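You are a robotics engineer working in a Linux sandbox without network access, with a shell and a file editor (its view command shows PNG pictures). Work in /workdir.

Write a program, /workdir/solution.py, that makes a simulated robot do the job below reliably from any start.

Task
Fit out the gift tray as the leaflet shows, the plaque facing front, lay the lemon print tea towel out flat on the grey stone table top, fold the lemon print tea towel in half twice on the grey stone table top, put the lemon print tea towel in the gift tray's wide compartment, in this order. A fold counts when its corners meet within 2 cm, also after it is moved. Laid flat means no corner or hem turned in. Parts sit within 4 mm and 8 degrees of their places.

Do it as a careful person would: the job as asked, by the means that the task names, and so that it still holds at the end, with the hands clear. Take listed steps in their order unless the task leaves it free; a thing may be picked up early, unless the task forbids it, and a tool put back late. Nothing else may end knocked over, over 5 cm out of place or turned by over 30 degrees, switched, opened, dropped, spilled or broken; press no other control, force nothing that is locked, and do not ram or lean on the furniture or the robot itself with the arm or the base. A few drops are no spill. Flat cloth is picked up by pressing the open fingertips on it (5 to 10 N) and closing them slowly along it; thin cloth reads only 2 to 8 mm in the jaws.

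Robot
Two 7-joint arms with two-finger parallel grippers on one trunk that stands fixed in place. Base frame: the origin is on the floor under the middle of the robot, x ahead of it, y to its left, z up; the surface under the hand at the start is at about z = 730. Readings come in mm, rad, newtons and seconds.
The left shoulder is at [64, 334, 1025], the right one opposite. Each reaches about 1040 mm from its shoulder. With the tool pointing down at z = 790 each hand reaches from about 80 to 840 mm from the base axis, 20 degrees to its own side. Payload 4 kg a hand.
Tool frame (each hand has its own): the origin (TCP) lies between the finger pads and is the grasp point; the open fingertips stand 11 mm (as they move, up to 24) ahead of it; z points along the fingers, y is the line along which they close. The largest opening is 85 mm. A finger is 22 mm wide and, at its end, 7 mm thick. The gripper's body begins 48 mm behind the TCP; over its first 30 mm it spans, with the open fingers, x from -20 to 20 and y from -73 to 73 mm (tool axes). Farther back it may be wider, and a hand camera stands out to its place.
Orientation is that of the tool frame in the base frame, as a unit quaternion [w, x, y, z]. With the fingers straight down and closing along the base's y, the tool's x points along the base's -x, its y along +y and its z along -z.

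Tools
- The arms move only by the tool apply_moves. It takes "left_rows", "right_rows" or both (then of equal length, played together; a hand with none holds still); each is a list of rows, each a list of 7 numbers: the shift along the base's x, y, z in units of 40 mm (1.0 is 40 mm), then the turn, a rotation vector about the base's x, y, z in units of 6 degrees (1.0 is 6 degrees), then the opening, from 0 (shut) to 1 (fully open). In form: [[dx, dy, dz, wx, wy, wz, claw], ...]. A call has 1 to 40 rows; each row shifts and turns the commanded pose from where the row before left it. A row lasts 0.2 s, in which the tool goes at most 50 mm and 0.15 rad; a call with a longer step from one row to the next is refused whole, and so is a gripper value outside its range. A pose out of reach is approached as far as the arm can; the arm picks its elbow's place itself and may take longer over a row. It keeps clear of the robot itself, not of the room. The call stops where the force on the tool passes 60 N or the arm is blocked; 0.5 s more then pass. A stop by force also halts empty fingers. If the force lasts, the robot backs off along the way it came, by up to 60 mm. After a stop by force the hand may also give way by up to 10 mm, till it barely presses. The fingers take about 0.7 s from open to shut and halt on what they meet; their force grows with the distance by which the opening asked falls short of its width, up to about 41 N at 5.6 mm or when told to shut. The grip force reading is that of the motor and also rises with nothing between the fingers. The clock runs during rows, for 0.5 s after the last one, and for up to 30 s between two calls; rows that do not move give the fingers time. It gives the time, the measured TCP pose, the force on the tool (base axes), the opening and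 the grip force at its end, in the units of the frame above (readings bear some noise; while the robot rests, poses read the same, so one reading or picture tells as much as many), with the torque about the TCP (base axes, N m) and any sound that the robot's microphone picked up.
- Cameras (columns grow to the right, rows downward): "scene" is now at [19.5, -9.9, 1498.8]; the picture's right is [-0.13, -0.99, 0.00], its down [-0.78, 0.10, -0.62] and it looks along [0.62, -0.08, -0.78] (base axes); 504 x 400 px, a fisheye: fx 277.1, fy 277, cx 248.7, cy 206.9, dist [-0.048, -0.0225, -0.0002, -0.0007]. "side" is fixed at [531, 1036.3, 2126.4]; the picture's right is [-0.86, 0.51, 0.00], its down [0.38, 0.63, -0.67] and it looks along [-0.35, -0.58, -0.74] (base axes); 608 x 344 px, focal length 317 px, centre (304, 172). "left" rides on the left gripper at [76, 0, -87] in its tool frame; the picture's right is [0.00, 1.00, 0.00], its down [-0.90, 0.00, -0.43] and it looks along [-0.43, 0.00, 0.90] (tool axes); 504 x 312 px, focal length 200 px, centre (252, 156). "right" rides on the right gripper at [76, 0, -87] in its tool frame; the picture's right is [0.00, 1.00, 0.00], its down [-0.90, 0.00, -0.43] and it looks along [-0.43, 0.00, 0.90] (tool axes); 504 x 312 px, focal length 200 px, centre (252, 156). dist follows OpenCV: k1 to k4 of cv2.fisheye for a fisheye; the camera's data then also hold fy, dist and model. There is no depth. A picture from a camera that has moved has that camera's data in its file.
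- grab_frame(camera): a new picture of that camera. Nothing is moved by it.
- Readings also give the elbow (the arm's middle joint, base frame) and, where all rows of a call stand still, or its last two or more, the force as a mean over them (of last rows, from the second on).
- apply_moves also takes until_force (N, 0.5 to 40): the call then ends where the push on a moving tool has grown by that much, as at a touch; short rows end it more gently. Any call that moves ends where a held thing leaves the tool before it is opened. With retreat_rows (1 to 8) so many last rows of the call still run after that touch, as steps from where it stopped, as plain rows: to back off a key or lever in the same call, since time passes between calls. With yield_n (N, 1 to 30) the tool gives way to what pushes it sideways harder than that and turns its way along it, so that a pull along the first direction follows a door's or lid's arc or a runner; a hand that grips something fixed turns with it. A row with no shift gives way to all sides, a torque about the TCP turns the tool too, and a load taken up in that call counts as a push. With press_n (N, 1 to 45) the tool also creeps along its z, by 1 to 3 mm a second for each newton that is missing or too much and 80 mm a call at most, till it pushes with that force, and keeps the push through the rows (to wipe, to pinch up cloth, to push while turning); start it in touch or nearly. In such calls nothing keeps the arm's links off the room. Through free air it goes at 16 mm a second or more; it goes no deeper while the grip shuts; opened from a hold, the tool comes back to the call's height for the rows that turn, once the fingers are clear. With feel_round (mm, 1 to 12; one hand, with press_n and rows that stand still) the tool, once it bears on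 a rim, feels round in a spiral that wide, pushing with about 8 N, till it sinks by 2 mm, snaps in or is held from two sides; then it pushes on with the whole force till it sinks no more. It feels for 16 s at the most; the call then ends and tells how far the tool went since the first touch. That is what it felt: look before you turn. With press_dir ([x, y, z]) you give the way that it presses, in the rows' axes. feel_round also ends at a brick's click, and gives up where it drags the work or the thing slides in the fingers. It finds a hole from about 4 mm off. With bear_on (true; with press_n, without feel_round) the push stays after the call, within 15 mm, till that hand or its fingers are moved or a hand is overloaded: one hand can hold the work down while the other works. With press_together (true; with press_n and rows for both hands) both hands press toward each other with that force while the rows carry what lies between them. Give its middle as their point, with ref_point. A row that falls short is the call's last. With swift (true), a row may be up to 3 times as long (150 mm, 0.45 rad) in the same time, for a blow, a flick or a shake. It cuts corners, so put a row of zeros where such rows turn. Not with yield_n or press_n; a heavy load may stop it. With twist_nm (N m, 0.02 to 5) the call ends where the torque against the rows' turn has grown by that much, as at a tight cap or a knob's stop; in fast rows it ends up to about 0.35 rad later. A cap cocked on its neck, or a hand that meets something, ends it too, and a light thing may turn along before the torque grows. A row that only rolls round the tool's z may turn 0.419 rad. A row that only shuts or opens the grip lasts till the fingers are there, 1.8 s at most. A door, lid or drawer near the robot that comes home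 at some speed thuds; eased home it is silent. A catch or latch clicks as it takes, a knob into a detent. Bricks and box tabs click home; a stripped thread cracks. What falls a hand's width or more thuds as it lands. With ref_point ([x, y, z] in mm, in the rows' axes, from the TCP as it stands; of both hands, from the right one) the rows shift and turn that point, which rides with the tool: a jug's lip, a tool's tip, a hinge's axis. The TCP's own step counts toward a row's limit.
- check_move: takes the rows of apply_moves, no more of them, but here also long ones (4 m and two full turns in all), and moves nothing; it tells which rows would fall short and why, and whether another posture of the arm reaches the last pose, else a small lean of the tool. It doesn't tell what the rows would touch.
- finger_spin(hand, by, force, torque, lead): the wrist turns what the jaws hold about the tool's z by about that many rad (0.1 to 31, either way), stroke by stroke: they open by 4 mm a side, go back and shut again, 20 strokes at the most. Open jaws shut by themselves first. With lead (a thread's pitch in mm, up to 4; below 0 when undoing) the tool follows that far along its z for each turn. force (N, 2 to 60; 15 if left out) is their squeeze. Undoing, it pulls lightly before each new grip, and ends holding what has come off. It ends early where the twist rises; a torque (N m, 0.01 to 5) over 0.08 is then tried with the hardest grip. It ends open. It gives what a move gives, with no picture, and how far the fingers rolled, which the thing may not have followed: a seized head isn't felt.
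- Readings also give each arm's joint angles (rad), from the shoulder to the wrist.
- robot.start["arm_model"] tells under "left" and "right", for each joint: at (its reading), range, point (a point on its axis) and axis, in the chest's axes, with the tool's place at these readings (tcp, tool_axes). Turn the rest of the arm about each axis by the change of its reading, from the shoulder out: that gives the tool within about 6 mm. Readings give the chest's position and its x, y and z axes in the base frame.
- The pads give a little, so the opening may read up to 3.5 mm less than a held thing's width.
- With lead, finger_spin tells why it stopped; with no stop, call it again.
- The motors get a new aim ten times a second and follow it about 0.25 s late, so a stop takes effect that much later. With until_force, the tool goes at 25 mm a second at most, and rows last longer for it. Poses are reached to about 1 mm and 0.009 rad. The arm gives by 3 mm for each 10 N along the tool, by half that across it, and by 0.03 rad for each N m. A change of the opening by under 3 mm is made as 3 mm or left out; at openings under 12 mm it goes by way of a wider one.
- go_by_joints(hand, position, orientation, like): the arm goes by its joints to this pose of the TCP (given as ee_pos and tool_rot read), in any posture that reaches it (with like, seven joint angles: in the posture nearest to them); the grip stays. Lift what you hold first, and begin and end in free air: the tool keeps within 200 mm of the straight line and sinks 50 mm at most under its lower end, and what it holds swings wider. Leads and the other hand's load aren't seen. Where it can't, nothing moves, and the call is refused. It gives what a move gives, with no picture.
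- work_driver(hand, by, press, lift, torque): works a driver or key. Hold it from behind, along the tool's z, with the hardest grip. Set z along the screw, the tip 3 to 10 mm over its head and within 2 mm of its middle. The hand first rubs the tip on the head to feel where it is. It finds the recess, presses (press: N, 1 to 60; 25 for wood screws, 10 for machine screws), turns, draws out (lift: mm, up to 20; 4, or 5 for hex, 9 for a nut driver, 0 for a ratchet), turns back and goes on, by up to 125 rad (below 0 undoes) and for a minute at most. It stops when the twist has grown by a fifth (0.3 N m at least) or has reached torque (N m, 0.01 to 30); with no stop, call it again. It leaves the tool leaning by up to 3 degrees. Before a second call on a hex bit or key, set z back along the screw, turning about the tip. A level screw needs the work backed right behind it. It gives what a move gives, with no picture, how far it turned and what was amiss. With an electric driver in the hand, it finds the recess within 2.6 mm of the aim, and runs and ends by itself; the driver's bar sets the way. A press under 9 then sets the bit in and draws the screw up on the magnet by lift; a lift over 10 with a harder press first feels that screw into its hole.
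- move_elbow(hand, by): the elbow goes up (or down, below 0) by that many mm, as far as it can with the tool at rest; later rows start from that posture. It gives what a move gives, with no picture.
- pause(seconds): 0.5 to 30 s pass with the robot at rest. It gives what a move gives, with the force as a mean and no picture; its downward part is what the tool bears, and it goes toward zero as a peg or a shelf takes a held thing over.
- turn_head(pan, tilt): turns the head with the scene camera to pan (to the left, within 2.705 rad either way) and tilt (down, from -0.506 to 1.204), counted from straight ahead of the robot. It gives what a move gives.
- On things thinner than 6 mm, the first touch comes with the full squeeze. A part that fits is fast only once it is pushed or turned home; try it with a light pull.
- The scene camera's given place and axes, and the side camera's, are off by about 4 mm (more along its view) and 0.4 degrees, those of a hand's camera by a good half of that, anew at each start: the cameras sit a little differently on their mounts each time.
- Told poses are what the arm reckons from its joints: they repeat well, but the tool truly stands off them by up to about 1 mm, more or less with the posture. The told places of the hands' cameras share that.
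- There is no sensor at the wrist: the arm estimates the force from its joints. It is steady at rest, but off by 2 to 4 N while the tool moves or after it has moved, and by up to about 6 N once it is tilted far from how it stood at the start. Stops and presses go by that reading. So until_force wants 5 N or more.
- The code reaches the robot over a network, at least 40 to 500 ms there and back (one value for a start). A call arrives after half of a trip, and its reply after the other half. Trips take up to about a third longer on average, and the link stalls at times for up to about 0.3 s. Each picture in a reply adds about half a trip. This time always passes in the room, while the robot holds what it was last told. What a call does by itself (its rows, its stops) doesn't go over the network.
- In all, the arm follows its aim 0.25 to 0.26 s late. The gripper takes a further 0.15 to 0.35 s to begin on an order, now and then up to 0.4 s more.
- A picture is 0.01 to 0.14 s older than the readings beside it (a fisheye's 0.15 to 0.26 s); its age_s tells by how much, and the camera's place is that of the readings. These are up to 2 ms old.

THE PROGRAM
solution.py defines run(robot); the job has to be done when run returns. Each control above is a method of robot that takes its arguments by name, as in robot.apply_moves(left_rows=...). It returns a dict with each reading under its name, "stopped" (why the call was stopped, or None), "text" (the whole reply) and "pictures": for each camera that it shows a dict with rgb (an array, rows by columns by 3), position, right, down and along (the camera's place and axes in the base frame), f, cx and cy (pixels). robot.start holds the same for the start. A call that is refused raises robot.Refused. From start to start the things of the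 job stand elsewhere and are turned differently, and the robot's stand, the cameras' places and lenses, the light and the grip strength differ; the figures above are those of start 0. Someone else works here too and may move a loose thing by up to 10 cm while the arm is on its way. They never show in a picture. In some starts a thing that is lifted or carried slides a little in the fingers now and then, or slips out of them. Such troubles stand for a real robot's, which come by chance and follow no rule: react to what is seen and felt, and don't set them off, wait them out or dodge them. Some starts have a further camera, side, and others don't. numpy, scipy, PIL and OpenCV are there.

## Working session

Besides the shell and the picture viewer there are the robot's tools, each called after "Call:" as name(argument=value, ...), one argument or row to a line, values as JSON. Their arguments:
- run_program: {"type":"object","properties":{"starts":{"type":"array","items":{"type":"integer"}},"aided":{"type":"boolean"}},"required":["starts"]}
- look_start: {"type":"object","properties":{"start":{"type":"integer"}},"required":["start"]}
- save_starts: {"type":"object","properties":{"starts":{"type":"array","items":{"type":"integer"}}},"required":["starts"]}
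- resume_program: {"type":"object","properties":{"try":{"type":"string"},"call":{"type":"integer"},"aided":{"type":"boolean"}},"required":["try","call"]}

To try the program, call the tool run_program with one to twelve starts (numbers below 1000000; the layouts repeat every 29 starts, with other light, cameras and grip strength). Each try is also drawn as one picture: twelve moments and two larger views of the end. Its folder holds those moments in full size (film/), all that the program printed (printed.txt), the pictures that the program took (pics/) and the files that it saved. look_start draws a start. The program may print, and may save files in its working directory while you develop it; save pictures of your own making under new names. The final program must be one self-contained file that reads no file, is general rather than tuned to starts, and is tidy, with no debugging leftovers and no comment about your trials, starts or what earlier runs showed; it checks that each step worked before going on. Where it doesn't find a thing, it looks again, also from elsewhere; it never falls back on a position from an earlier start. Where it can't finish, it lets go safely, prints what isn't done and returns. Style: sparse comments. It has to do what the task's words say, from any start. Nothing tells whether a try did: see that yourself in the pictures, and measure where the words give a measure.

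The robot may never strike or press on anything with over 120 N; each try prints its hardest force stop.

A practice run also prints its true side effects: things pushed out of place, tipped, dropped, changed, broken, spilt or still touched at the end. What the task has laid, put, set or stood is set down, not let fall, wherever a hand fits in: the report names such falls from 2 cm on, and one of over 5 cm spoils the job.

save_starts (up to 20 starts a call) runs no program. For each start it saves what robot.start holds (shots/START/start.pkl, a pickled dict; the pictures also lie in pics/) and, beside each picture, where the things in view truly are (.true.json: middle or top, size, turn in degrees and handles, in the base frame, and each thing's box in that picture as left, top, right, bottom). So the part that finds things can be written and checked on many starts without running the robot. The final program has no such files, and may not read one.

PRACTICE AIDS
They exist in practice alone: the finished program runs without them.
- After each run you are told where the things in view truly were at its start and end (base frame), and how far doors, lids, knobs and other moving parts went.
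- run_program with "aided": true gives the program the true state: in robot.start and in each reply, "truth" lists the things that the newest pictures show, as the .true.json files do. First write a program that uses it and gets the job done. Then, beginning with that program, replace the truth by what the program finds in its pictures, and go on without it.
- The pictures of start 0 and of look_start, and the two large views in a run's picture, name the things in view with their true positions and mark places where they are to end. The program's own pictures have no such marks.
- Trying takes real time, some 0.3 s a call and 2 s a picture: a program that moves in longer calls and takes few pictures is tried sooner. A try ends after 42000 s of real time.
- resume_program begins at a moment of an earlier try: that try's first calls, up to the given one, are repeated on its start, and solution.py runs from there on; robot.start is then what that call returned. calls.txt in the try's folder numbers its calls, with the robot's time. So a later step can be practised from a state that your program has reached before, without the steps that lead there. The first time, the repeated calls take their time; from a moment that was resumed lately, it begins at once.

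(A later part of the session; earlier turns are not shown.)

```bash
cd /workdir; cat src/d_motion.py src/e_see.py src/t_cloth.py
```

```text
class Mover(Rig):
    """Moves that mind the arms' reach and the room."""

    def __init__(self, robot):
        super().__init__(robot)
        self.arm = {h: Arm(h, robot.start) for h in HANDS}
        self.table = None
        self.solids = {}

    def clearance(self, h, p, R, opening, skip=()):
        points, radii = self.arm[h].balls(p, R, opening)
        gaps = [(distance(points) - radii).min() for name, group in self.solids.items() if name not in skip
                for distance in group]
        return min(gaps, default=100.0)

    def apart(self, poses):
        (a, ra), (b, rb) = (self.arm[h].balls(*poses[h], 50) for h in HANDS)
        return float((np.linalg.norm(a[:, None] - b[None], axis=-1) - ra[:, None] - rb[None]).min())

    def cost(self, h, p, R, opening, skip=(), rises=(0,), room=12.0):
        """Infinite for a pose out of reach or in collision; small for an easy one with room around it."""
        strain = max(self.arm[h].strain(p + rise * UP, R) for rise in rises)
        if strain >= 1:
            return np.inf
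        gap = min(self.clearance(h, p + rise * UP, R, opening, skip) for rise in rises)
        return np.inf if gap < 1 else strain ** 2 + 3 * max(0, 1 - gap / room) ** 2

    def there(self, h, p, R, mm=6.0, degrees=3.0):
        return norm(self.pos(h) - p) < mm and np.degrees(norm(rotvec(R @ self.rot(h).T))) < degrees

    def raise_elbow(self, h):
        p, R = self.pose(h)
        top = self.arm[h].elbow(p - HAND_LENGTH * R[:, 2])
        elbow = np.array(self.now[h + "_elbow"])
        if norm(top - elbow) > 60:
            self.call("move_elbow", hand=h, by=float(max(top[2] - elbow[2], 0) + 10))

    def route(self, h, p, R, height):
        p0, R0 = self.aim[h]
        a, b = (at(p0, max(p0[2], height)), R0), (at(p, max(p[2], height)), R)
        return [a] + self.arm[h].between(a, b) + [(np.asarray(p, float), R)]

    def travel(self, h, p, R, height=0.0, opening=None, step=45.0):
        """Goes to a pose by way of the given height."""
        for attempt in range(3):
            claw = self.claw[h] if opening is None else opening / JAW
            way = [(q, S, claw) for q, S in self.route(h, p, R, height)]
            way[0] = way[0][:2]
            stopped = self.move({h: way}, step=step)
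            if self.there(h, p, R):
                return self.raise_elbow(h)
            if stopped and "left the tool" in stopped:
                raise Slipped(h)
            self.aim[h] = self.pose(h)
            back = unit(at(self.arm[h].shoulder + [420, 0, 0] - self.pos(h), 0))
            self.go(h, self.pos(h) + 25 * back + [0, 0, 20 if self.pos(h)[2] < 1000 else -20])
            self.raise_elbow(h)
        raise Trouble(f"the {h} hand does not get to {np.round(p)}")

    def touch(self, h, p, force=6.0):
        """Moves toward p till something is met; tells whether it was."""
        stopped = self.go(h, p, until_force=force)
        if stopped and "left the tool" in stopped:
            raise Slipped(h)
        return bool(stopped)

    def view_pose(self, h, target, distance, yaws=None, pitch=15.0):
        """A pose whose camera has the target in the part of the picture that the fingers leave free."""
        arm, best = self.arm[h], (np.inf, None)
        base = arm.azimuth(target)
        for yaw in base + np.arange(-150, 151, 30) if yaws is None else yaws:
            for extra in (0, -15, 15, 30, 45):
                R = tool(yaw, pitch + extra)
                p = target - distance * (R @ unit([-0.22, 0, 1])) - R @ CAMERA_AT
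                cost = self.cost(h, p, R, JAW, room=35) + abs(extra) / 25
                cost += np.degrees(norm(rotvec(R @ self.aim[h][1].T))) / 250
                best = min(best, (cost, (p, R)), key=lambda b: b[0])
        if best[1] is None:
            raise Trouble(f"no view of {np.round(target)} for the {h} hand")
        return best[1]

    def look(self, h, target, distance, yaws=None, pitch=15.0, opening=JAW):
        p, R = self.view_pose(h, np.asarray(target, float), distance, yaws, pitch)
        self.travel(h, p, R, min(p[2], 880), opening)
        return self.frame(h)

    def park(self, h):
        side = 1 if h == "left" else -1
        arm = self.arm[h]
        p = at(arm.shoulder + 430 * direction(20 * side), 1080)
        if self.table is not None:
            inside = self.table.into(p)
            p = self.table.out([inside[0], max(inside[1], -440), inside[2]])
        self.travel(h, p, tool(arm.azimuth(p)), 880)


class Sheet:
    """A level grid for pictures drawn from straight above."""

    def __init__(self, place, low, high, step):
        self.place, self.low, self.step = place, np.array(low, float), step
        a, b = np.meshgrid(*(np.arange(low[i], high[i], step) for i in (0, 1)), indexing="ij")
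        self.points = place.out(np.stack([a, b, 0 * a], -1))

    def index(self, p):
        return (self.place.into(p)[..., :2] - self.low) / self.step

    def point(self, index):
        flat = np.asarray(index, float) * self.step + self.low
        return self.place.out(np.concatenate([flat, 0 * flat[..., :1]], -1))

    def sample(self, image, p):
        index = self.index(p)
        values = ndimage.map_coordinates(np.asarray(image, np.float32), index.reshape(-1, 2).T, order=1)
        return values.reshape(index.shape[:-1])

    def draw(self, pics, height=0.0):
        """Colours at this height, each from the picture that shows the spot best, and where there are any."""
        points = self.points + height * UP
        colour, best = np.ones(points.shape, np.float32), np.zeros(points.shape[:2])
        for pic in pics:
            uv = project(pic, points).astype(np.float32)
            line = pic["position"] - points
            far = np.linalg.norm(line, axis=-1)
            worth = cv2.remap(pic["free"], uv[..., 0], uv[..., 1], cv2.INTER_NEAREST) * (line[..., 2] / far) ** 2 / far
            seen = cv2.remap(pic["colour"], uv[..., 0], uv[..., 1], cv2.INTER_CUBIC, borderMode=cv2.BORDER_REPLICATE)
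            colour[worth > best] = seen[worth > best]
            best = np.maximum(best, worth)
        return np.maximum(colour, 0.01), best > 0


def pixels(pic):
    rows, columns = pic["rgb"].shape[:2]
    return np.stack(np.meshgrid(np.arange(columns), np.arange(rows)), -1)


def free_of(pic, points, radii):
    """The pixels that none of these spheres cover."""
    small = rays(pic, pixels(pic)[1::3, 1::3])
    small /= np.linalg.norm(small, axis=-1, keepdims=True)
    line = points - pic["position"]
    far = np.linalg.norm(line, axis=-1)
    outside = far > radii + 12
    reach = np.cos(np.arcsin(radii[outside] / far[outside]))
    free = ~(small @ (line / far[:, None])[outside].T > reach).any(-1)
    free = cv2.erode(free.astype(np.uint8), np.ones((3, 3)))
    return cv2.resize(free, pic["rgb"].shape[1::-1], interpolation=cv2.INTER_NEAREST)


def grey_of(rgb):
    """The commonest nearly grey colour among these pixels."""
    rgb = rgb[(rgb.min(-1) > 40) & (rgb.max(-1) < 250)].astype(float)
    cast = np.log(rgb[:, [0, 2]] / rgb[:, [1]])
    middle = np.zeros(2)
    for radius in (0.22, 0.12, 0.07, 0.05):
        near = np.linalg.norm(cast - middle, axis=1) < radius
        if near.sum() < 50:
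            return np.full(3, 150.0)
        middle = np.median(cast[near], 0)
    return np.median(rgb[near], 0)


def tints(colour, blur=0.0):
    """How light, how much more yellow than blue, and how much more red than green."""
    r, g, b = np.moveaxis(cv2.GaussianBlur(colour, (0, 0), blur) if blur else colour, -1, 0)
    light = (r + g + b) / 3
    return light, ((r + g) / 2 - b) / (light + 0.05), (r - g) / (r + g + 0.1)


def disc(radius):
    r = max(int(round(radius)), 1)
    return cv2.getStructuringElement(cv2.MORPH_ELLIPSE, (2 * r + 1, 2 * r + 1))


def opened(mask, radius):
    return cv2.morphologyEx(mask.astype(np.uint8), cv2.MORPH_OPEN, disc(radius)) > 0


def closed(mask, radius):
    return cv2.morphologyEx(mask.astype(np.uint8), cv2.MORPH_CLOSE, disc(radius)) > 0


def blobs(mask, least=1):
    """The connected parts of a mask, the largest first."""
    labels, _ = ndimage.label(mask)
    sizes = np.bincount(labels.ravel())[1:]
    return [labels == i + 1 for i in np.argsort(-sizes)[:12] if sizes[i] >= least]


class Seer(Mover):
    """Adds to each picture its colours relative to the table's grey, and what the arms leave free."""

    def __init__(self, robot):
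        super().__init__(robot)
        self.grey = {}

    def prepared(self, camera, pic):
        pic = dict(pic)
        for key in ("position", "right", "down", "along"):
            pic[key] = np.array(pic[key], float)
        points, radii = [], []
        for h in HANDS:
            (p, R), hand = self.pose(h), hand_balls(self.width(h))
            hand = hand[(hand[:, 2] > -90) | (h != camera)]
            points.append(hand[:, :3] @ R.T + p)
            radii.append(hand[:, 3] + (2 if h == camera else 8))
            if h != camera:
                joints = [p - HAND_LENGTH * R[:, 2], self.now[h + "_elbow"], self.arm[h].shoulder]
                points += [np.linspace(a, b, 12) for a, b in zip(joints, joints[1:])]
                radii.append(np.full(24, 58.0))
        pic["free"] = free_of(pic, np.vstack(points), np.concatenate(radii))
        if camera not in self.grey:
            spots = on_level(pic, pixels(pic), self.table.origin[2])
            inside = box(self.table, (20, -570, -5), (600, 570, 5))(spots) < 0
            self.grey[camera] = grey_of(pic["rgb"][inside & (pic["free"] > 0)])
        pic["colour"] = (pic["rgb"] / self.grey[camera]).astype(np.float32)
        return pic

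    def frame(self, camera):
        return self.prepared(camera, super().frame(camera))


LONG, SHORT = 450.0, 320.0
HEM = 13.0


def length_of(line):
    return float(np.linalg.norm(np.diff(line, axis=0), axis=1).sum())


def along_line(line, distance):
    """The point that far along a line, and the line's direction there."""
    arc = np.r_[0, np.cumsum(np.linalg.norm(np.diff(line, axis=0), axis=1))]
    point = lambda s: np.array([np.interp(s, arc, line[:, i]) for i in range(3)])
    return point(distance), unit(point(distance + 14) - point(distance - 14))


def left_of(d):
    return np.cross(UP, d)


def smooth_parts(line):
    """A line cut at its kinks."""
    if len(line) < 9:
        return [line]
    a, b = line[4:-4] - line[:-8], line[8:] - line[4:-4]
    bend = (a * b).sum(1) / (np.linalg.norm(a, axis=1) * np.linalg.norm(b, axis=1) + 1e-9)
    k = int(np.argmin(bend))
    return [line] if bend[k] > 0.72 else smooth_parts(line[:k + 5]) + smooth_parts(line[k + 4:])


def unburnt(pic):
    """The picture with cream put back where it is too bright for the camera."""
    colour = pic["colour"].copy()
    burnt = pic["rgb"][..., :2].min(-1) >= 249
    colour[burnt, :2] = np.maximum(colour[burnt, :2].max(1), 1.3 * colour[burnt, 2])[:, None]
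    return dict(pic, colour=colour)


class Hem:
    """A visible stretch of the stripe, running so that the cloth lies to its left where that is known."""

    def __init__(self, line):
        self.line, self.length = line, length_of(line)
        self.corner = [None, None]
        self.side = 0.0

    def end(self, k):
        """An end, and the direction from it along the hem."""
        line = self.line[::-1] if k else self.line
        return line[0], unit(line[min(len(line) - 1, 8)] - line[min(len(line) - 2, 1)])

    def reverse(self):
        self.line, self.corner, self.side = self.line[::-1], self.corner[::-1], -self.side


class Nook:
    """A corner of the towel, or a tip of its outline that stands for one: the tip and the ways along both edges."""

    def __init__(self, tip, a, b, clean):
        self.tip, self.a, self.b, self.clean = tip, a, b, clean
        self.inward = unit(a + b)


class Cloth:
    """The towel as it shows from above: its outline, the hems by their blue stripe, and its corners."""

    def __init__(self, sheet, colour, seen, allowed):
        self.sheet, self.colour, self.seen = sheet, colour, seen
        light, yellow, red = tints(colour, 0.7)
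        self.blue = np.where(seen & allowed, -yellow, 0)
        cream = opened((yellow > 0.13) & (red < 0.045) & (light > 0.3) & seen & allowed, 1)
        stripe = (self.blue > 0.15) & (cv2.dilate(cream.astype(np.uint8), disc(5)) > 0)
        parts = blobs(closed(cream | stripe, 2), 3000 / sheet.step ** 2)
        if not parts:
            raise Trouble("the towel is not in view")
        lemon = (yellow > 0.3) & (red < 0.03 + 0.08 * yellow) & seen & allowed
        whole = closed(cream | stripe | lemon, 2)
        self.mask = ndimage.binary_fill_holes(next(b for b in blobs(whole) if b[parts[0]].any()))
        self.print = self.mask & (yellow > 0.5)
        self.blue = np.where(self.mask, self.blue, 0)
        self.area = self.mask.sum() * sheet.step ** 2
        self.middle = sheet.points[self.mask].mean(0)
        self.depth = cv2.distanceTransform(self.mask.astype(np.uint8), cv2.DIST_L2, 3) * sheet.step
        rim = max(cv2.findContours(self.mask.astype(np.uint8), cv2.RETR_EXTERNAL, cv2.CHAIN_APPROX_NONE)[0], key=len)
        self.outline = sheet.point(rim[:, 0, ::-1])
        self.hems = self.traced()
        self.hems.sort(key=lambda hem: -hem.length)
        self.corners = []
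        for hem in self.hems:
            hem.corner = [self.corner_at(*hem.end(k)) for k in (0, 1)]
            self.corners += [c for c in hem.corner if c and all(norm(c.tip - o.tip) > 12 for o in self.corners)]
            self.orient(hem)

    def follow(self, p, d, blue):
        line = []
        while len(line) < 170:
            turns = np.arange(-28, 29, 4.0)
            ways = np.array([direction(heading(d) + t) for t in turns])
            values = self.sheet.sample(blue, p + ways[:, None] * np.array([3, 6, 9, 12])[:, None]).clip(-0.1, 0.6)
            k = np.argmax(values @ [1, 1, 0.8, 0.6] - (turns / 50) ** 2)
            across = p + 3 * ways[k] + np.arange(-3, 3.1)[:, None] * left_of(ways[k])
            weights = self.sheet.sample(blue, across).clip(0, None)
            if weights[2:5].max() < 0.12:
                break
            centred = weights @ across / weights.sum()
            p = (centred + across[3]) / 2
            line.append(p)
            d = unit(p - line[-5] + 6 * ways[k]) if len(line) > 4 else unit(d + 0.5 * ways[k])
        return line

    def traced(self):
        blue = self.blue.astype(np.float32)
        smooth = cv2.GaussianBlur(blue.clip(0, 0.6), (0, 0), 1.2)
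        a, b = np.gradient(smooth)
        aa, ab, bb = (cv2.GaussianBlur(v, (0, 0), 7 / self.sheet.step) for v in (a * a, a * b, b * b))
        seeds = np.where(blue > 0.2, smooth * np.hypot(aa - bb, 2 * ab) ** 2 / (aa + bb + 1e-9) ** 2, 0)
        hems, done = [], np.zeros(blue.shape, np.uint8)
        for _ in range(60):
            i = np.unravel_index(np.argmax(seeds * (done == 0)), seeds.shape)
            if seeds[i] * (done[i] == 0) < 0.08:
                break
            p = self.sheet.point(i)
            d = direction(self.sheet.place.yaw + np.degrees(np.arctan2(2 * ab[i], aa[i] - bb[i])) / 2 + 90)
            line = np.array(self.follow(p, -d, blue)[::-1] + [p] + self.follow(p, d, blue))
            for part in smooth_parts(line):
                if len(part) > 6 and np.mean(self.sheet.sample(done, part) < 0.5) > 0.5:
                    hems.append(Hem(part))
                path = np.round(self.sheet.index(np.vstack([part, part[-1:]]))[:, ::-1]).astype(np.int32)
                cv2.polylines(done, [path], False, 1, int(8 / self.sheet.step))
        return hems

    def corner_at(self, p, a):
        """If a second stripe leaves this end squarely, with plain cloth beyond both, that is a corner."""
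        best = (0.1, None)
        for angle in np.r_[-125:-50:7, 55:130:7]:
            b = direction(heading(a) + angle)
            vertices = p + np.arange(-7, 9.0)[:, None] * a
            arms = self.sheet.sample(self.blue, vertices[:, None] + np.arange(4, 21, 2.0)[:, None] * b).clip(-1, 0.7)
            score = (arms.mean(1) + arms.min(1)) / 2 * (arms.min(1) > 0.05)
            best = max(best, (score.max(), (vertices[score.argmax()], b)), key=lambda o: o[0])
        if best[1] is None:
            return None
        vertex, b = best[1]
        beyond = vertex - np.array([6.5 * (a + b), 8 * a, 8 * b, 7 * a - 14 * b, 7 * b - 14 * a])
        plain = self.sheet.sample(self.blue, beyond[:3]).max() < 0.08
        unbroken = self.sheet.sample(self.blue, vertex + np.arange(1, 12, 2.0)[:, None] * a).min() > 0.05
        if plain and unbroken and self.sheet.sample(self.mask, beyond).mean() > 0.7:
            return Nook(vertex - HEM * (a + b), a, b, True)

    def orient(self, hem):
        """Finds the side on which the cloth goes on: away from the table, toward the print, inside the corners."""
        normal = left_of(np.gradient(hem.line, axis=0))
        normal /= np.linalg.norm(normal, axis=1, keepdims=True)
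        for sign in (1, -1):
            band = lambda *offsets: hem.line + sign * np.array(offsets)[:, None, None] * normal
            hem.side += sign * (1.5 * self.sheet.sample(self.mask, band(17, 21, 25)).mean()
                                + 4 * self.sheet.sample(self.print, band(10, 15, 20, 25)).mean())
        for k in (0, 1):
            if hem.corner[k]:
                hem.side += 3 * np.sign(left_of(hem.end(k)[1]) @ hem.corner[k].inward) * (1 - 2 * k)
        if hem.side < 0:
            hem.reverse()

    def nook(self, score):
        """The corner at the point of the outline that scores highest."""
        k = int(np.argmax(score))
        tip, steps = self.outline[k], int(50 / self.sheet.step)
        near = [c for c in self.corners if norm(c.tip - tip) < 32]
        if near:
            return min(near, key=lambda c: norm(c.tip - tip))
        return Nook(tip, *(unit(self.outline[(k + n) % len(self.outline)] - tip) for n in (steps, -steps)), False)

    def weave(self, nook):
        """The heading of the threads at a corner, by the nearest stripe."""
        points = [(norm(p - nook.tip), heading(q - p)) for hem in self.hems for p, q in zip(hem.line, hem.line[5:])]
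        far, way = min(points, default=(np.inf, 0))
        return heading(nook.a) if nook.clean or far > 60 else way

    def room_for(self, nook, closing, opening):
        """The point nearest to a corner at which both open fingertips stand on the cloth, or None."""
        grid = np.stack(np.meshgrid(np.arange(-90, 91, 3.0), np.arange(-90, 91, 3.0), [0.0]), -1).reshape(-1, 3)
        feet = np.array([s * (opening / 2 + 7) * closing + t * 11 * left_of(closing) for s in (-1, 1) for t in (-1, 1)])
        points = grid[:, None] + feet
        depth = self.sheet.sample(self.depth, nook.tip + points).min(1)
        if nook.clean:
            for edge in (nook.a, nook.b):
                depth = np.minimum(depth, (points @ left_of(edge) * np.sign(left_of(edge) @ nook.inward)).min(1))
        far = np.where(depth > 3.5, np.linalg.norm(grid, axis=1) - np.minimum(depth, 8), np.inf)
        return nook.tip + grid[far.argmin()] if far.min() < np.inf else None

    def box(self):
        """The least rectangle round the outline, with its long side along y: its frame, depth and width."""
        middle, size, angle = cv2.minAreaRect(self.outline[:, :2].astype(np.float32))
        yaw = angle + 90 * (size[0] > size[1])
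        return Place(at(middle, self.middle[2]), (yaw + 90) % 180 - 90), min(size), max(size)
```

```bash
cd /workdir; cat src/u_towel.py
```

```text
TIP = 23.0
PINCH = 44.0
DOWN = [0, 0, -1]


class Hold:
    """A way to pinch a corner: the hand's pose and yaw, the point, and the shift that keeps the inner finger still."""

    def __init__(self, nook, cost, pose, yaw, point, opening):
        self.nook, self.cost, self.pose, self.yaw, self.point, self.opening = nook, cost, pose, yaw, point, opening
        closing = direction(yaw + 90)
        self.shift = closing * opening / 2 * np.clip(2 * closing @ nook.inward, -1, 1)
        self.twist = yaw - heading(nook.inward)


class Laundry(Seer):
    """Spreads and folds the towel."""

    bed = None
    opening, anchor, smooth, last_sense = 50.0, 1, 4, 0

    def floor(self):
        return self.table.origin[2]

    def room(self, points):
        """How far these points of the table lie from the things on it and from its front edge."""
        gaps = [distance(points) for name, group in self.solids.items() if name != "arm" for distance in group]
        return np.min(gaps + [self.table.into(points)[..., 0]], axis=0)

    def choose_bed(self):
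        """The place where the spread towel has most room and both hands reach it; its long side runs across."""
        a, b = np.meshgrid(np.linspace(-0.5, 0.5, 9), np.linspace(-0.5, 0.5, 13))
        rim = np.stack([a * SHORT, b * LONG, 0 * a + 2], -1)[np.maximum(abs(a), abs(b)) > 0.49]
        u, v = np.meshgrid(np.arange(180, 351, 10.0), np.arange(-120, 121, 5.0))
        middles, best = self.table.out(np.stack([u, v, 0 * u], -1).reshape(-1, 3)), (-np.inf, None)
        for yaw in self.table.yaw + np.arange(-25, 26, 5):
            R = turn(UP, yaw)
            score = np.minimum(self.room(middles[:, None] + rim @ R.T).min(1), 25)
            for h, side in zip(HANDS, (1, -1)):
                far = middles + R @ [SHORT / 2, side * LONG / 2, 0] - self.arm[h].shoulder
                score -= np.maximum(np.linalg.norm(far[:, :2], axis=1) - 690, 0) ** 2 / 2500
            score -= abs(yaw - self.table.yaw) / 10 + np.abs(u.ravel() - 230) / 40
            best = max(best, (score.max(), Place(middles[score.argmax()], yaw)), key=lambda o: o[0])
        self.bed = best[1]

    def wait(self, h):
        """Holds a hand up beside the bed, over the table."""
        spot = self.table.out([300, 330 if h == "left" else -300, 300])
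        self.travel(h, *self.holding(h, spot, self.arm[h].azimuth(spot)), self.floor() + 200, JAW)

    def cloth_seen(self, h, target, distance, yaws, whole=True):
        """Looks at the towel from above; from further places too if the whole is wanted and some is hidden."""
        sheet = Sheet(self.table, (-40, -440), (620, 440), 1.5)
        allowed = (self.room(sheet.points + 2 * UP) > 0) | (self.table.into(sheet.points)[..., 0] < 1)
        pics, cloth = [], None
        for attempt in range(4):
            pics.append(unburnt(self.look(h, target, distance, yaws)))
            try:
                cloth = Cloth(sheet, *sheet.draw(pics, 4), allowed)
            except Trouble:
                target = self.bed.out([0, 220 * (-1) ** attempt, 0])
                continue
            hidden = (cv2.dilate(cloth.mask.astype(np.uint8), disc(4)) > 0) & ~cloth.seen
            if hidden.sum() < 25 or not whole:
                break
            target = self.table.into(sheet.points[blobs(hidden)[0]].mean(0))
            target = self.table.out(np.maximum(target, [150, -300, 0]))
        if cloth is None:
            raise Trouble("the towel is not found")
        return cloth

    def survey(self, target=None, distance=400.0):
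        self.wait("left")
        target = self.bed.origin if target is None else target
        return self.cloth_seen("right", target, distance, self.bed.yaw + np.array([0, -15, 15]))

    def holding(self, h, tip, yaw, lean=(0, 0, 0), level=False):
        """The pose with the fingertips at a point; level keeps both tips equally high."""
        R = joined(yaw, lean)
        p, R = self.arm[h].eased(tip, R, TIP, R[:, 1] if level else None, 50 if level else 76)
        if not level and tip[2] < self.floor() + 12 and not np.any(lean):
            even = self.holding(h, tip, yaw, lean, True)
            if self.arm[h].strain(*even) < 0.8:
                return even
        low = p[2] + TIP * R[2, 2] - 11 * abs(R[2, 0]) - 7 * abs(R[2, 1]) - self.floor()
        return p + max(0, -low) * UP, R

    def pinch_cost(self, h, tip, yaw, opening=PINCH):
        p, R = self.holding(h, at(tip, self.floor()), yaw, level=True)
        if R[2, 0] < -0.5:
            return np.inf, (p, R)
        return self.cost(h, p, R, opening, room=15) + 3 * (1 + R[2, 2]), (p, R)

    def aside(self, tip, other):
        """The lean that takes a hand away from the other one where they work close together."""
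        line = at(other - tip, 0)
        return np.cross(unit(line), UP) * np.radians(np.clip((250 - norm(line)) / 5, 0, 26))

    def pinch(self, h, pose, opening=PINCH, shift=(0, 0, 0), force=7.0):
        """Pinches the cloth under this pose; gives the thickness between the jaws."""
        p, R = pose
        self.travel(h, p + 28 * UP, R, self.floor() + 110, opening)
        self.touch(h, p - 14 * UP)
        p = at(p, self.aim[h][0][2])
        rows = [(p + min(1.3 * t, 1) * np.array(shift), R, (1 - t) * opening / JAW) for t in np.linspace(0, 1, 6)]
        self.play({h: rows + rows[-1:] * 2}, press_n=force, press_dir=DOWN)
        return self.width(h)

    def let_go(self, hands, opening=PINCH, force=0.0):
        """Opens at the table, smoothing the ridge out if a force is given, and lifts clear."""
        even = [h for h in hands if force and abs(self.aim[h][1][2, 1]) < 0.05]
        if even:
            claws = np.array([0, 0, 0, 0.33, 0.67, 1]) * opening / JAW
            self.play({h: [(*self.aim[h], c) for c in claws] for h in even}, press_n=force, press_dir=DOWN)
        if len(even) < len(hands):
            self.grip([h for h in hands if h not in even], opening, rows=2)
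        self.move({h: [(self.aim[h][0] + rise * UP, None) for rise in (15, 90)] for h in hands}, step=25)

    def posed(self, ways):
        if len(ways) == 1:
            return {h: [self.holding(h, *stop) for stop in way] for h, way in ways.items()}
        return {h: [self.holding(h, tip, yaw, self.aside(tip, other)) for (tip, yaw), (other, _) in zip(ways[h], ways[o])]
                for h, o in (HANDS, HANDS[::-1])}

    def carry(self, ways, step=30.0):
        """Moves fingertips that hold cloth through lists of (point, yaw)."""
        stopped = self.move(self.posed(ways), step=step)
        if stopped and "left the tool" in stopped or min(self.width(h) for h in ways) < 0.4:
            raise Slipped("the towel slips out of the fingers")
        if stopped:
            raise Trouble("the arms do not get through with the towel: " + stopped)

    def tip(self, h):
        p, R = self.aim[h]
        return p + TIP * R[:, 2]

    def drape(self, end, hang, lead=45.0):
        """(ahead, height) for fingertips that lay down what hangs this far under them and stop at end."""
        start = end - hang - lead
        return [(start, hang + 22), (start + 0.8 * lead, hang - 22), (end - 0.5 * hang, 0.48 * hang), (end - 45, 36),
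                (end - 12, 14), (end, 5)]

    def swing(self, h, p, yaw, q, wanted):
        """The turn from one yaw at p toward another at q that the wrist can make."""
        here, there = self.arm[h].azimuth(p), self.arm[h].azimuth(q)
        return np.clip(wrap(wanted - there), -130, 130) - wrap(yaw - here) + there - here

    def two_hand_ways(self, tips, yaws, span, lay, path):
        """From the pinches up to the hang and down along the path; yaws holds each hand's first and last yaw."""
        line, middle = tips["left"] - tips["right"], (tips["left"] + tips["right"]) / 2
        now = wrap(heading(line) - 90)
        then = wrap(lay.yaw) if abs(wrap(lay.yaw)) < 90 else wrap(lay.yaw + 180)
        top, ways = lay.out([path[0][0], 0, path[0][1]]), {h: [] for h in HANDS}
        stops = [(middle + t * (top - middle), t, rise) for t, rise in ((0, 0.2), (0.25, 0.55), (0.5, 0.8), (0.75, 0.95))]
        for centre, t, rise in stops + [(lay.out([ahead, 0, height]), 1, 1) for ahead, height in path]:
            for h, side in zip(HANDS, (1, -1)):
                z = centre[2] if t == 1 else tips[h][2] + rise * (top[2] - tips[h][2])
                width = norm(line[:2]) + t * t * (span - norm(line[:2]))
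                goal = top + side * span / 2 * direction(90 + then)
                yaw = yaws[h][0] + t * self.swing(h, tips[h], yaws[h][0], goal, yaws[h][1])
                ways[h].append((at(centre + side * width / 2 * direction(90 + now + t * (then - now)), z), yaw))
        return ways

    def way_cost(self, ways):
        poses = self.posed(ways)
        cost = max(self.cost(h, p, R, 10, room=15) + 1 + R[2, 2] for h in ways for p, R in poses[h])
        if len(ways) > 1 and cost < np.inf:
            gap = min(self.apart(dict(zip(ways, pair))) for pair in zip(*poses.values()))
            cost += np.inf if gap < 12 else max(0, 1 - gap / 50)
        return cost

    def holds(self, h, cloth, nook, inward=None, opening=None):
        """The ways for a hand to pinch a corner, the best first; inward is the heading the corner is to get later."""
        opening, found = opening or self.opening, []
        for skew in (0, 90, -15, 15, 75, 105, -30, 30, 60, 120, 45, 135):
            closing = cloth.weave(nook) + skew
            point = cloth.room_for(nook, direction(closing), opening)
            for yaw in (closing + 90, closing - 90) if point is not None else ():
                first = wrap(yaw - self.arm[h].azimuth(point))
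                last = first if inward is None else wrap(yaw + inward - heading(nook.inward) - self.arm[h].azimuth(point))
                cost, pose = self.pinch_cost(h, point, yaw, opening)
                cost += abs((skew + 45) % 90 - 45) / 30 + norm(point - nook.tip) / 40
                cost += (max(abs(first), abs(last)) / 140) ** 4 + abs(first - last) / 200
                if cost < np.inf:
                    found.append(Hold(nook, cost, pose, yaw, point, opening))
        return sorted(found, key=lambda hold: hold.cost)

    def take(self, h, hold):
        """Pinches; where the jaws hold too little it lets go again. Tells whether they hold."""
        if self.pinch(h, hold.pose, hold.opening, hold.shift * self.anchor) >= 1.5:
            return True
        self.let_go([h], hold.opening)
        return False

    def take_seen(self, h, target, score, inward):
        """With the other hand holding the towel, looks for the corner that scores highest and pinches it."""
        other = HANDS[h == "left"]
        for attempt in range(3):
            self.solids["arm"] = [spheres(*self.arm[other].balls(*self.pose(other), 10))]
            try:
                cloth = self.cloth_seen(h, target, 300, None, whole=False)
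                nook = cloth.nook(score(cloth.outline))
                holds = self.holds(h, cloth, nook, inward, self.opening + 8 * attempt)
            finally:
                del self.solids["arm"]
            if cloth.sheet.sample(ndimage.binary_erosion(cloth.seen, iterations=8), nook.tip) > 0.5:
                if not holds:
                    break
                if self.take(h, holds[0]):
                    return holds[0]
            target = nook.tip + 50 * nook.inward
        raise Trouble("no hold on a corner of the towel")

    def first_hold(self, cloth):
        """A hem on the outline, far from the middle of the heap."""
        found = []
        for hem in cloth.hems:
            for distance in np.arange(30, hem.length - 29, 10):
                p, way = along_line(hem.line, distance)
                bare = 1 - cloth.sheet.sample(cloth.mask, p - np.array([[20], [28], [36]]) * left_of(way)).mean()
                worth = norm(p - cloth.middle) / 40 + 3 * bare
                found.append((worth, Nook(p - HEM * left_of(way), unit(way + 0.02 * left_of(way)),
                                          unit(-way + 0.02 * left_of(way)), True)))
        found = sorted(found, key=lambda o: -o[0])[:5]
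        tip = cloth.nook(np.linalg.norm(cloth.outline - cloth.middle, axis=1))
        found.append((norm(tip.tip - cloth.middle) / 40 + 3 * tip.clean, tip))
        holds = [(hold.cost - worth, hold) for worth, nook in found
                 for hold in self.holds("right", cloth, nook, self.inward("right", 1, 0))[:1]]
        if not holds:
            raise Trouble("no hold on the towel")
        return min(holds, key=lambda o: o[0])[1]

    def lay_between(self, holds, span, sense, angle, path):
        """Hangs the towel between the hands and lays it on the bed, moving away from the robot or toward it."""
        ways = self.laying({h: self.tip(h) for h in HANDS}, {h: split(self.aim[h][1])[0] for h in HANDS},
                           holds, span, sense, angle, path)
        self.carry(ways)

    def laying(self, tips, yaws, holds, span, sense, angle, path):
        yaws = {h: (yaws[h], self.inward(h, sense, angle) + holds[h].twist) for h in HANDS}
        return self.two_hand_ways(tips, yaws, span, Place(self.bed.origin, self.bed.yaw + 90 - 90 * sense), path)

    def inward(self, h, sense, angle):
        """The heading from a held corner into the cloth: toward the other hand, turned back by the angle."""
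        return self.bed.yaw + (-1 if h == "left" else 1) * (90 + sense * angle)

    def open_up(self, cloth):
        """From a heap: the lowest point of the hanging towel is a corner, and the corner farthest from it the next."""
        holds = {"right": self.first_hold(cloth)}
        if not self.take("right", holds["right"]):
            return
        a, b = self.bed.out([-70, 175, 0]), self.bed.out([70, -215, 0])
        p, yaw = self.tip("right"), holds["right"].yaw
        swing = self.swing("right", p, yaw, b, self.inward("right", 1, 0) + holds["right"].twist)
        way = [(p, 230, 0), (a, 560, 0.5), (a, 500, 0.5), (a + 0.25 * (b - a), 410, 0.6), (b, 190, 1)]
        self.carry({"right": [(at(q, self.floor() + z), yaw + t * swing) for q, z, t in way]}, 36)
        holds["left"] = self.take_seen("left", a + 0.25 * (b - a), lambda rim: rim @ unit(a - b), self.inward("left", 1, 0))
        span = min(norm(self.tip("left") - self.tip("right")), 440)
        self.lay_between(holds, span, 1, 0, self.drape(150, 270, 60)[:-1])
        self.let_go(["right"])
        held = self.tip("left")
        farthest = lambda rim: np.linalg.norm(rim - held, axis=1) - 3 * np.maximum(self.bed.into(rim)[:, 0] - 10, 0)
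        holds["right"] = self.take_seen("right", self.bed.out([-60, -90, 0]), farthest, self.inward("right", -1, 45))
        span = min(norm(self.tip("left") - self.tip("right")) + 10, LONG - 75)
        self.lay_between(holds, span, -1, 45, self.drape(SHORT / 2 - 22, SHORT - 25))
        self.let_go(HANDS, force=self.smooth)

    def shake_out(self, cloth):
        """From a towel that lies mostly open: hangs it from the corners of a long side and lays it down anew."""
        frame, _, _ = cloth.box()
        rim, plans = frame.into(cloth.outline), []
        for sense in (1, -1):
            nooks = {h: cloth.nook(rim @ [sense, side, 0]) for h, side in zip(HANDS, (1, -1))}
            apart = norm(nooks["left"].tip - nooks["right"].tip)
            options = [self.holds(h, cloth, nooks[h], self.inward(h, sense, 45))[:2] for h in HANDS]
            for pair in ((a, b) for a in options[0] for b in options[1]) if apart > 280 else ():
                holds = dict(zip(HANDS, pair))
                tips = {h: hold.point + hold.shift * self.anchor for h, hold in holds.items()}
                span = norm(tips["left"] - tips["right"])
                clean = sum(nook.clean for nook in nooks.values())
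                span += max(LONG - apart - 8, 0) * (1 if clean == 2 and apart > LONG - 90 else 0.2)
                path = self.drape(SHORT / 2 - 22, SHORT - 25)
                cost = self.way_cost(self.laying(tips, {h: holds[h].yaw for h in HANDS}, holds, span, sense, 45, path))
                cost += pair[0].cost + pair[1].cost - 4 * clean - apart / 50 + 2 * (sense == self.last_sense)
                plans.append((cost, holds, span, sense, path))
        cost, holds, span, sense, path = min(plans, key=lambda plan: plan[0], default=[np.inf] * 5)
        if cost == np.inf:
            return self.open_up(cloth)
        if not self.take("right", holds["right"]):
            return
        if not self.take("left", holds["left"]):
            nook = holds["left"].nook
            holds["left"] = self.take_seen("left", nook.tip + 50 * nook.inward, lambda rim: -rim @ nook.inward
                                           - np.linalg.norm(rim - nook.tip, axis=1) / 2, self.inward("left", sense, 45))
            span = norm(self.tip("left") - self.tip("right"))
        self.lay_between(holds, span, sense, 45, path)
        self.last_sense = sense
        self.let_go(HANDS, force=self.smooth)

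    def lies_flat(self, cloth):
        hems = [hem for hem in cloth.hems if all(hem.corner)]
        lengths = sorted(hem.length + 2 * HEM for hem in hems)[-4:]
        return len(lengths) == 4 and min(np.divide(lengths, [SHORT, SHORT, LONG, LONG])) > 0.93 \
            and cloth.area > 0.9 * LONG * SHORT

    def spread(self, tries=8):
        for attempt in range(tries):
            cloth = self.survey()
            if self.lies_flat(cloth):
                return cloth
            try:
                if cloth.area > 0.6 * LONG * SHORT:
                    self.shake_out(cloth)
                else:
                    self.open_up(cloth)
            except Trouble:
                self.put_down()
        raise Trouble("the towel does not come to lie flat")

    def put_down(self):
        """Sets down on the bed whatever cloth a hand still holds."""
        for h in HANDS:
            self.aim[h] = self.pose(h)
        for h in sorted(HANDS, key=self.width):
            if 0.4 < self.width(h) < 20:
                spot = self.bed.out([0, 110 if h == "left" else -110, 25])
                self.travel(h, *self.holding(h, spot, self.arm[h].azimuth(spot)), self.pos(h)[2], step=30)
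                self.let_go([h])
            elif self.pos(h)[2] < 900:
                self.let_go([h])
            self.wait(h)
```

```bash
cd /workdir; cat exp_head.py x1.py dev.py fake.py lg.py cm.py show.py truth.py lib.py
```

```text
import time,pickle
LOG=[]
_call=Rig.call
OUT=open('out.txt','w')
def P(*a): print(*a,file=OUT,flush=True)
def call(self,name,**a):
    t=time.time(); r=_call(self,name,**a)
    LOG.append((name,a,{k:v for k,v in r.items() if k!='pictures'},time.time()-t))
    if name=='grab_frame': pickle.dump(LOG,open('log.pkl','wb'))
    odd=[l[:170] for l in r['text'].split('\n') if 'short' in l or ('stopped' in l and 'as was asked' not in l)]
    if odd and name!='check_move': P('  !',len(LOG),odd)
    return r
Rig.call=call
def thing(g,n):
    for t in g.now['truth']:
        if n in t['name']: return t
def tw(g): return thing(g,'towel')
def cor(g): return np.array(tw(g)['own_corners'])
T0=time.time()
def say(g,m):
    P('%s c=%d t=%.0f r=%.0f'%(m,len(LOG),g.now['time'],time.time()-T0),(g.table.into(cor(g))).round().astype(int).tolist(),tw(g)['lies_open'],g.width('left'),g.width('right'))
def show_cloth(c,extra=()):
    im=np.clip(c.colour*150,0,255).astype(np.uint8)[...,::-1].copy(); im[~c.seen]//=3
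    ix=lambda p:np.round(c.sheet.index(p)[...,::-1]).astype(np.int32)
    for k,h in enumerate(c.hems):
        cv2.polylines(im,[ix(h.line)],False,[(0,0,255),(0,255,0),(255,255,0),(0,160,255),(255,255,255)][min(k,4)],1)
        p,d=along_line(h.line,h.length/2); cv2.line(im,tuple(map(int,ix(p))),tuple(map(int,ix(p+left_of(d)*min(h.side,1.5)*20))),(0,0,0),1)
    for n in c.corners: cv2.circle(im,tuple(map(int,ix(n.tip))),5,(0,0,255),1)
    return im
def calls():
    return len(LOG)
class Dev(Laundry):
    n=0; im=None
    def save(s):
        cv2.imwrite('cloth_%02d.png'%s.n,s.im[::-1,::-1])
    def cloth_seen(s,*a,**k):
        c=super().cloth_seen(*a,**k); s.n+=1; s.last=c; s.im=show_cloth(c); s.save()
        say(s,'S%d%s a=%.2f n=%d'%(s.n,a[0][0],c.area/LONG/SHORT,len(c.corners))+(str([round(h.length) for h in c.hems[:4]]) if c.area>.8*LONG*SHORT else ''))
        return c
    def pinch(s,h,pose,*a,**k):
        if s.im is not None:
            tip=pose[0]+TIP*pose[1][:,2]; ix=lambda p:tuple(int(v) for v in np.round(s.last.sheet.index(p)[::-1]))
            o=(a[0] if a else PINCH)/2+3
            for e in (o,-o): cv2.line(s.im,ix(tip+e*pose[1][:,1]-11*unit(at(pose[1][:,0],0))),ix(tip+e*pose[1][:,1]+11*unit(at(pose[1][:,0],0))),(255,0,255) if h=='left' else (0,0,0),3)
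            s.save()
        w=super().pinch(h,pose,*a,**k); P('   pinch',h,w,'lean %.0f'%np.degrees(norm(split(pose[1])[1])),'z %.0f'%(s.pos(h)[2]+TIP*s.rot(h)[2,2]),'c=%d'%calls()); return w
    def carry(s,ways,*a,**k):
        try: super().carry(ways,*a,**k)
        except Trouble as e: P('   carry failed',e); raise
        finally: P('   carried',[s.width(h) for h in ways],'span %.0f'%norm(s.tip('left')-s.tip('right')) if len(ways)>1 else '')
    def put_down(s):
        import traceback; P('   put_down',traceback.format_exc().split('\n')[-2][11:]); super().put_down()
def truth_solids(g):
    for n,k,top in (('wooden gift tray','tray',36),('cup board','board',55),('gift tray leaflet','leaflet',265)):
        o=thing(g,n)
        if k=='board' and o is None: continue
        if o is None: g.solids.setdefault(k,[box(g.table,(500,-590,0),(780,-60,265))]); continue
        sz=np.array(o['size']); pl=Place(at(o['centre'],730),o['yaw'])
        g.solids[k]=[box(pl,(-sz[0]/2,-sz[1]/2,-50),(sz[0]/2,sz[1]/2,top))]
def setup(robot,cls=Dev):
    g=cls(robot); g.reply=robot.start
    T=thing(g,'table'); yaw=T['yaw']-90
    g.table=Place(at(T['top'],730)-390*direction(yaw),yaw)
    g.solids['room']=[box(g.table,(-2000,-1500,-800),(2000,-590,2000))]
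    g.key=abs(int(T['top'][1])); truth_solids(g)
    return g
def guarded(f):
    def run(robot):
        try: f(robot)
        except Exception:
            import traceback; P(traceback.format_exc()[-500:])
        pickle.dump(LOG,open('log.pkl','wb'))
    return run
def rect(pts,ref):
    pts=np.array(pts); c=at(pts.mean(0),730); u,s,vt=np.linalg.svd((pts-c)[:,:2]); y=heading(vt[1])
    return Place(c,y+180*(abs(wrap(y-ref))>90))
def fold1(g,cloth,sgn):
    T=[n.tip for n in cloth.corners]; fr=rect(T,g.bed.yaw); q=fr.into(T)
    poses={};yaws={};tips={}
    for h,side in zip(HANDS,(1,-1)):
        m=q[q[:,1]*side>0].mean(0); tips[h]=fr.out([m[0],m[1]-22*side,0])
        c,poses[h],yaws[h]=min(((*g.pinch_cost(h,tips[h],fr.yaw+f),fr.yaw+f) for f in (90,-90)),key=lambda o:o[0])
    for h in ('right','left'):
        if g.pinch(h,poses[h],50)<1.5: g.let_go([o for o in HANDS if g.width(o)<20]); return False
    lay=Place(fr.origin,fr.yaw+90-90*sgn)
    path=g.drape(58,138)
    ways=g.two_hand_ways(tips,{h:(yaws[h],yaws[h]) for h in HANDS},norm(tips['left']-tips['right'])-2,lay,path)
    for h in HANDS: ways[h]=[(tips[h]+145*UP,yaws[h])]+ways[h][4:]
    g.carry(ways,22); say(g,'fold1 held')
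    g.let_go(HANDS,30); g.fr=fr
    return True
@guarded
def run(robot):
    g=setup(robot)
    g.anchor=g.key%2; g.opening=(50,58)[g.key//2%2]
    for h in HANDS: g.park(h)
    g.frame('scene'); truth_solids(g); g.choose_bed(); P('key',g.key,'anchor',g.anchor,g.opening,'bed',g.table.into(g.bed.origin).round(),g.bed.yaw-g.table.yaw)
    cloth=g.spread(5)
    P('FLAT')
    for k in range(2):
        if fold1(g,cloth,(1,-1)[g.key//2%2]): break
        cloth=g.survey()
    cloth=g.survey()
    pts=cloth.sheet.points[cloth.mask]; fr=rect(pts,g.bed.yaw); c=cor(g); fr.origin=fr.origin+fr.into(c.mean(0))[1]*fr.R[:,1]
    op=(50,65,80)[g.key%3]
    cost,pose,yaw=min(((*g.pinch_cost('right',fr.origin,fr.yaw+f),fr.yaw+f) for f in (0,180)),key=lambda o:o[0])
    g.pinch('right',pose,op,force=8)
    hang=225-op/2
    way=[(fr.origin+(hang+15)*UP,yaw)]+[(fr.out([0,-a,z]),yaw) for a,z in g.drape(112-op/2,hang)]
    g.carry({'right':way[:1]},22); g.frame('scene'); g.carry({'right':way[1:]},22); say(g,'fold2 held op=%d'%op)
    g.let_go(['right'],30)
    cloth=g.survey(distance=300)
from lib import *
class Fake:
    def __init__(s,st): s.start=st
def world(s):
    t=truth(s); g=Mover(Fake(start(s)))
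    T=t['grey stone table top']; yaw=T['yaw']-90
    g.table=Place(at(T['top'],730)-390*direction(yaw),yaw)
    g.solids['room']=[box(g.table,(-2000,-1500,-800),(2000,-590,2000))]
    for n,k in (('wooden gift tray','tray'),('cup board','board'),('gift tray leaflet','leaflet')):
        if n not in t: print(s,"no",k); g.solids[k]=[box(g.table,(3000,0,0),(3001,1,1))]; continue
        o=t[n]; sz=np.array(o['size']); pl=Place(at(o['centre'],730),o['yaw'])
        g.solids[k]=[box(pl,(-sz[0]/2,-sz[1]/2,-50),(sz[0]/2,sz[1]/2,sz[2]))]
    return g,t
def quat(R):
    x,y,z,w=Rotation.from_matrix(R).as_quat(); return [w,x,y,z]
def replay(run,cls=None):
    """yields (g, camera, prepared pic, file) for the pictures of a logged run"""
    import re
    s=int(run.split('start')[1].rstrip('/'))%29
    g0,t=world(s); g=(cls or Seer)(Fake(start(s))); g.table=g0.table; g.solids=g0.solids
    L=pickle.load(open(run+'/log.pkl','rb'))
    fs=sorted(f for f in glob.glob(run+'/pics/*.png') if '/000_' not in f)
    k=0
    for name,a,r,_ in L:
        g.now.update(r)
        if name=='grab_frame':
            f=fs[k]; k+=1
            yield g,a['camera'],g.prepared(a['camera'],loadpic(f)),f
def u8(c): return np.clip(c*150,0,255).astype(np.uint8)[::-1,::-1,::-1].copy()
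def show_cloth(c,crop=True,extra=()):
    im=np.clip(c.colour*150,0,255).astype(np.uint8)[...,::-1].copy(); im[~c.seen]//=3
    e=cv2.morphologyEx(c.mask.astype(np.uint8),cv2.MORPH_GRADIENT,np.ones((2,2)))>0; im[e]=(255,0,255)
    ix=lambda p:np.round(c.sheet.index(p)[...,::-1]).astype(np.int32)
    for k,h in enumerate(c.hems):
        cv2.polylines(im,[ix(h.line)],False,[(0,0,255),(0,255,0),(255,255,0),(0,160,255),(255,255,255)][min(k,4)],1)
        p,d=along_line(h.line,h.length/2); cv2.line(im,tuple(map(int,ix(p))),tuple(map(int,ix(p+left_of(d)*min(h.side,1.5)*20))),(0,0,0),1)
    for n in c.corners: cv2.circle(im,tuple(map(int,ix(n.tip))),5,(0,0,255),1)
    for p in extra: cv2.drawMarker(im,tuple(map(int,ix(np.array(p)))),(0,0,0),cv2.MARKER_TILTED_CROSS,8)
    if crop:
        w=crop if crop is not True else 300; m=ix(c.middle); im=cv2.getRectSubPix(im,(w,w),(float(m[0]),float(m[1])))
    return im[::-1,::-1].copy()
"""kinematic stand-in for the robot, to catch errors before a real try"""
import sys,os,runpy,numpy as np,cv2,time
from scipy.spatial.transform import Rotation
import lib
from truth import truth,start
class Refused(Exception): pass
class Bot:
    Refused=Refused
    def __init__(b,s,shape):
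        b.start=dict(start(s)); t=truth(s); b.start['truth']=list(t.values()); b.now={k:v for k,v in b.start.items() if k!='pictures'}; b.t=0; b.shape=shape
        T=t['grey stone table top']; y=T['yaw']-90; b.table=lib.Place(lib.at(T['top'],730)-390*lib.direction(y),y)
        b.arm={h:lib.Arm(h,b.start) for h in lib.HANDS}; b.worst=0
    def pose(b,h):
        w,x,y,z=b.now[h+'_tool_rot']; return np.array(b.now[h+'_ee_pos'],float),Rotation.from_quat([x,y,z,w]).as_matrix()
    def reply(b,**k): b.now['time']=b.t; return dict(b.now,**{'text':'','stopped':None,'pictures':{},**k})
    def apply_moves(b,**a):
        stop=None
        for h in lib.HANDS:
            rows=a.get(h+'_rows')
            if not rows: continue
            p,R=b.pose(h); assert len(rows)<=40
            for r in rows:
                r=np.array(r); assert np.linalg.norm(r[:3])*40<=50.01 and np.linalg.norm(r[3:6])*6<=8.6,r
                p=p+r[:3]*40; R=Rotation.from_rotvec(np.radians(r[3:6]*6)).as_matrix()@R
                s=b.arm[h].strain(p,R)
                if s>1.25 and b.t>6: print('   strain',h,round(float(s),1),b.table.into(p).round(),round(lib.split(R)[0]),round(np.degrees(lib.norm(lib.split(R)[1]))))
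            if 'until_force' in a: p=p+[0,0,14]; stop='touch'
            x,y,z,w=Rotation.from_matrix(R).as_quat(); b.now[h+'_ee_pos']=p.tolist(); b.now[h+'_tool_rot']=[w,x,y,z]
            b.now[h+'_gripper_width']=max(rows[-1][6]*85,2.7); b.now[h+'_elbow']=b.arm[h].elbow(p-310*R[:,2]).tolist(); n=len(rows)
        b.t+=n*.2+.5
        return b.reply(stopped=stop)
    def move_elbow(b,**a): return b.reply()
    def turn_head(b,**a): return b.reply()
    def pause(b,**a): return b.reply()
    def grab_frame(b,camera):
        pic=dict(b.start['pictures'][camera])
        if camera in lib.HANDS:
            p,R=b.pose(camera); pic.update(position=p+R@lib.CAMERA_AT,right=R[:,1],down=R@lib.unit([-.9,0,-.43]),along=R@lib.unit([-.43,0,.9]))
            q=b.table.into(lib.on_level(pic,lib.pixels(pic),733)); im=np.full(pic['rgb'].shape,160,np.uint8)
            c,half=b.shape(b); d=np.minimum(half[0]-abs(q[...,0]-c[0]),half[1]-abs(q[...,1]-c[1]))
            im[d>0]=(240,235,185); im[abs(d-13)<3]=(60,70,150); pic['rgb']=cv2.GaussianBlur(im,(0,0),.6)
        return b.reply(pictures={camera:pic})
if __name__=='__main__':
    os.makedirs('/tmp/fk',exist_ok=True); os.chdir('/tmp/fk')
    def shape(b):
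        if b.t<40: return (200,0),(110,170)
        if b.t<85: return (240,0),(155,205)
        return (240,0),(160,225)
    for s in map(int,sys.argv[1:]):
        t=time.time(); b=Bot(s,shape); runpy.run_path('/workdir/solution.py')['run'](b); print('start',s,'sim',round(b.t),'cpu',round(time.time()-t,1))
        o=open('out.txt').read()
        if 'Error' in o or 'Trouble' in o or os.environ.get('V'): print(o[-int(os.environ.get('V',600)):])
import sys,glob,re
for d in sorted(glob.glob('runs/'+sys.argv[1]+'*'),key=lambda d:int(d.split('start')[1])):
    if len(sys.argv)>2 and d.split('start')[1] not in sys.argv[2:]: continue
    t=open(d+'/out.txt').read()
    t=re.sub(r' t=\d+ r=\d+ \[\[.*?\]\] ([\d.]+) \S+ \S+',r' open=\1',t)
    t=re.sub(r'\n   ',' | ',t).replace('pinch ','').replace('right','R').replace('left','L').replace('lean 0 ','').replace(', ',',')
    t=re.sub(r' z 73[012] c=\d+| c=\d+(?= \|)','',t)
    print('==',d[5:]); print(t[:2500])
import sys,glob,cv2,numpy as np
from mont import mont
run,scale,cols=sys.argv[1],float(sys.argv[2]),int(sys.argv[3]); ims=[];lab=[]
for s in sys.argv[4:]:
    s,_,sel=s.partition(':')
    fs=sorted(glob.glob(f'runs/{run}_start{s}/cloth_*.png'))
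    if sel: fs=[f for f in fs if int(f[-6:-4]) in eval('['+sel+']')]
    for k in range(len(fs) if sel else -(-len(fs)//cols)*cols):
        im=cv2.imread(fs[k])[40:,90:-90] if k<len(fs) else np.zeros((400,407,3),np.uint8)
        ims.append(cv2.resize(im,None,fx=scale,fy=scale,interpolation=cv2.INTER_AREA)); lab.append(f'{s}/{fs[k][-6:-4]}' if k<len(fs) else '')
cv2.imwrite('v/b.png',mont(ims,cols,lab))
import sys,glob,cv2
from mont import mont
n,cols,scale=sys.argv[1],int(sys.argv[2]),float(sys.argv[3])
pat=sys.argv[4] if len(sys.argv)>4 else '*'
fs=[f for d in sorted(glob.glob(f'runs/{n}*')) for f in sorted(glob.glob(f'{d}/pics/{pat}.png')) if '/000_' not in f]
ims=[cv2.resize(cv2.imread(f),None,fx=scale,fy=scale,interpolation=cv2.INTER_AREA) for f in fs]
cv2.imwrite('v/a.png',mont(ims,cols,[f.split('/')[1].split('start')[1]+'/'+f.split('/')[-1][:5] for f in fs]))
import json,glob,pickle,os
def truth(s):
    th={}
    for f in glob.glob(f'/workdir/shots/{s}/pics/*.true.json'):
        for t in json.load(open(f))['things']: th[t['name']]=t
    return th
def start(s): return pickle.load(open(f'/workdir/shots/{s}/start.pkl','rb'))
import glob,json,pickle,os,sys
exec(''.join(open(f).read() for f in sorted(glob.glob('/workdir/src/[a-y]_*.py'))))
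from mont import mont
from truth import truth,start
def loadpic(f):
    p=json.load(open(f[:-4]+'.json'))
    p={k:(np.array(v,float) if isinstance(v,list) else v) for k,v in p.items()}
    p['rgb']=cv2.imread(f)[...,::-1].copy()
    return p
def lastrun(k=-1): return sorted(glob.glob('/workdir/runs/*'),key=lambda f:int(os.path.basename(f).split('_')[0]))[k]
def ortho(pic,c,half,res,z):
    a=np.arange(-half,half,res)
    X,Y=np.meshgrid(c[0]-a,c[1]-a,indexing='ij')
    uv=project(pic,np.stack([X,Y,X*0+z],-1)).astype(np.float32)
    return cv2.remap(pic['rgb'],uv[...,0],uv[...,1],cv2.INTER_CUBIC)[...,::-1].copy()
```

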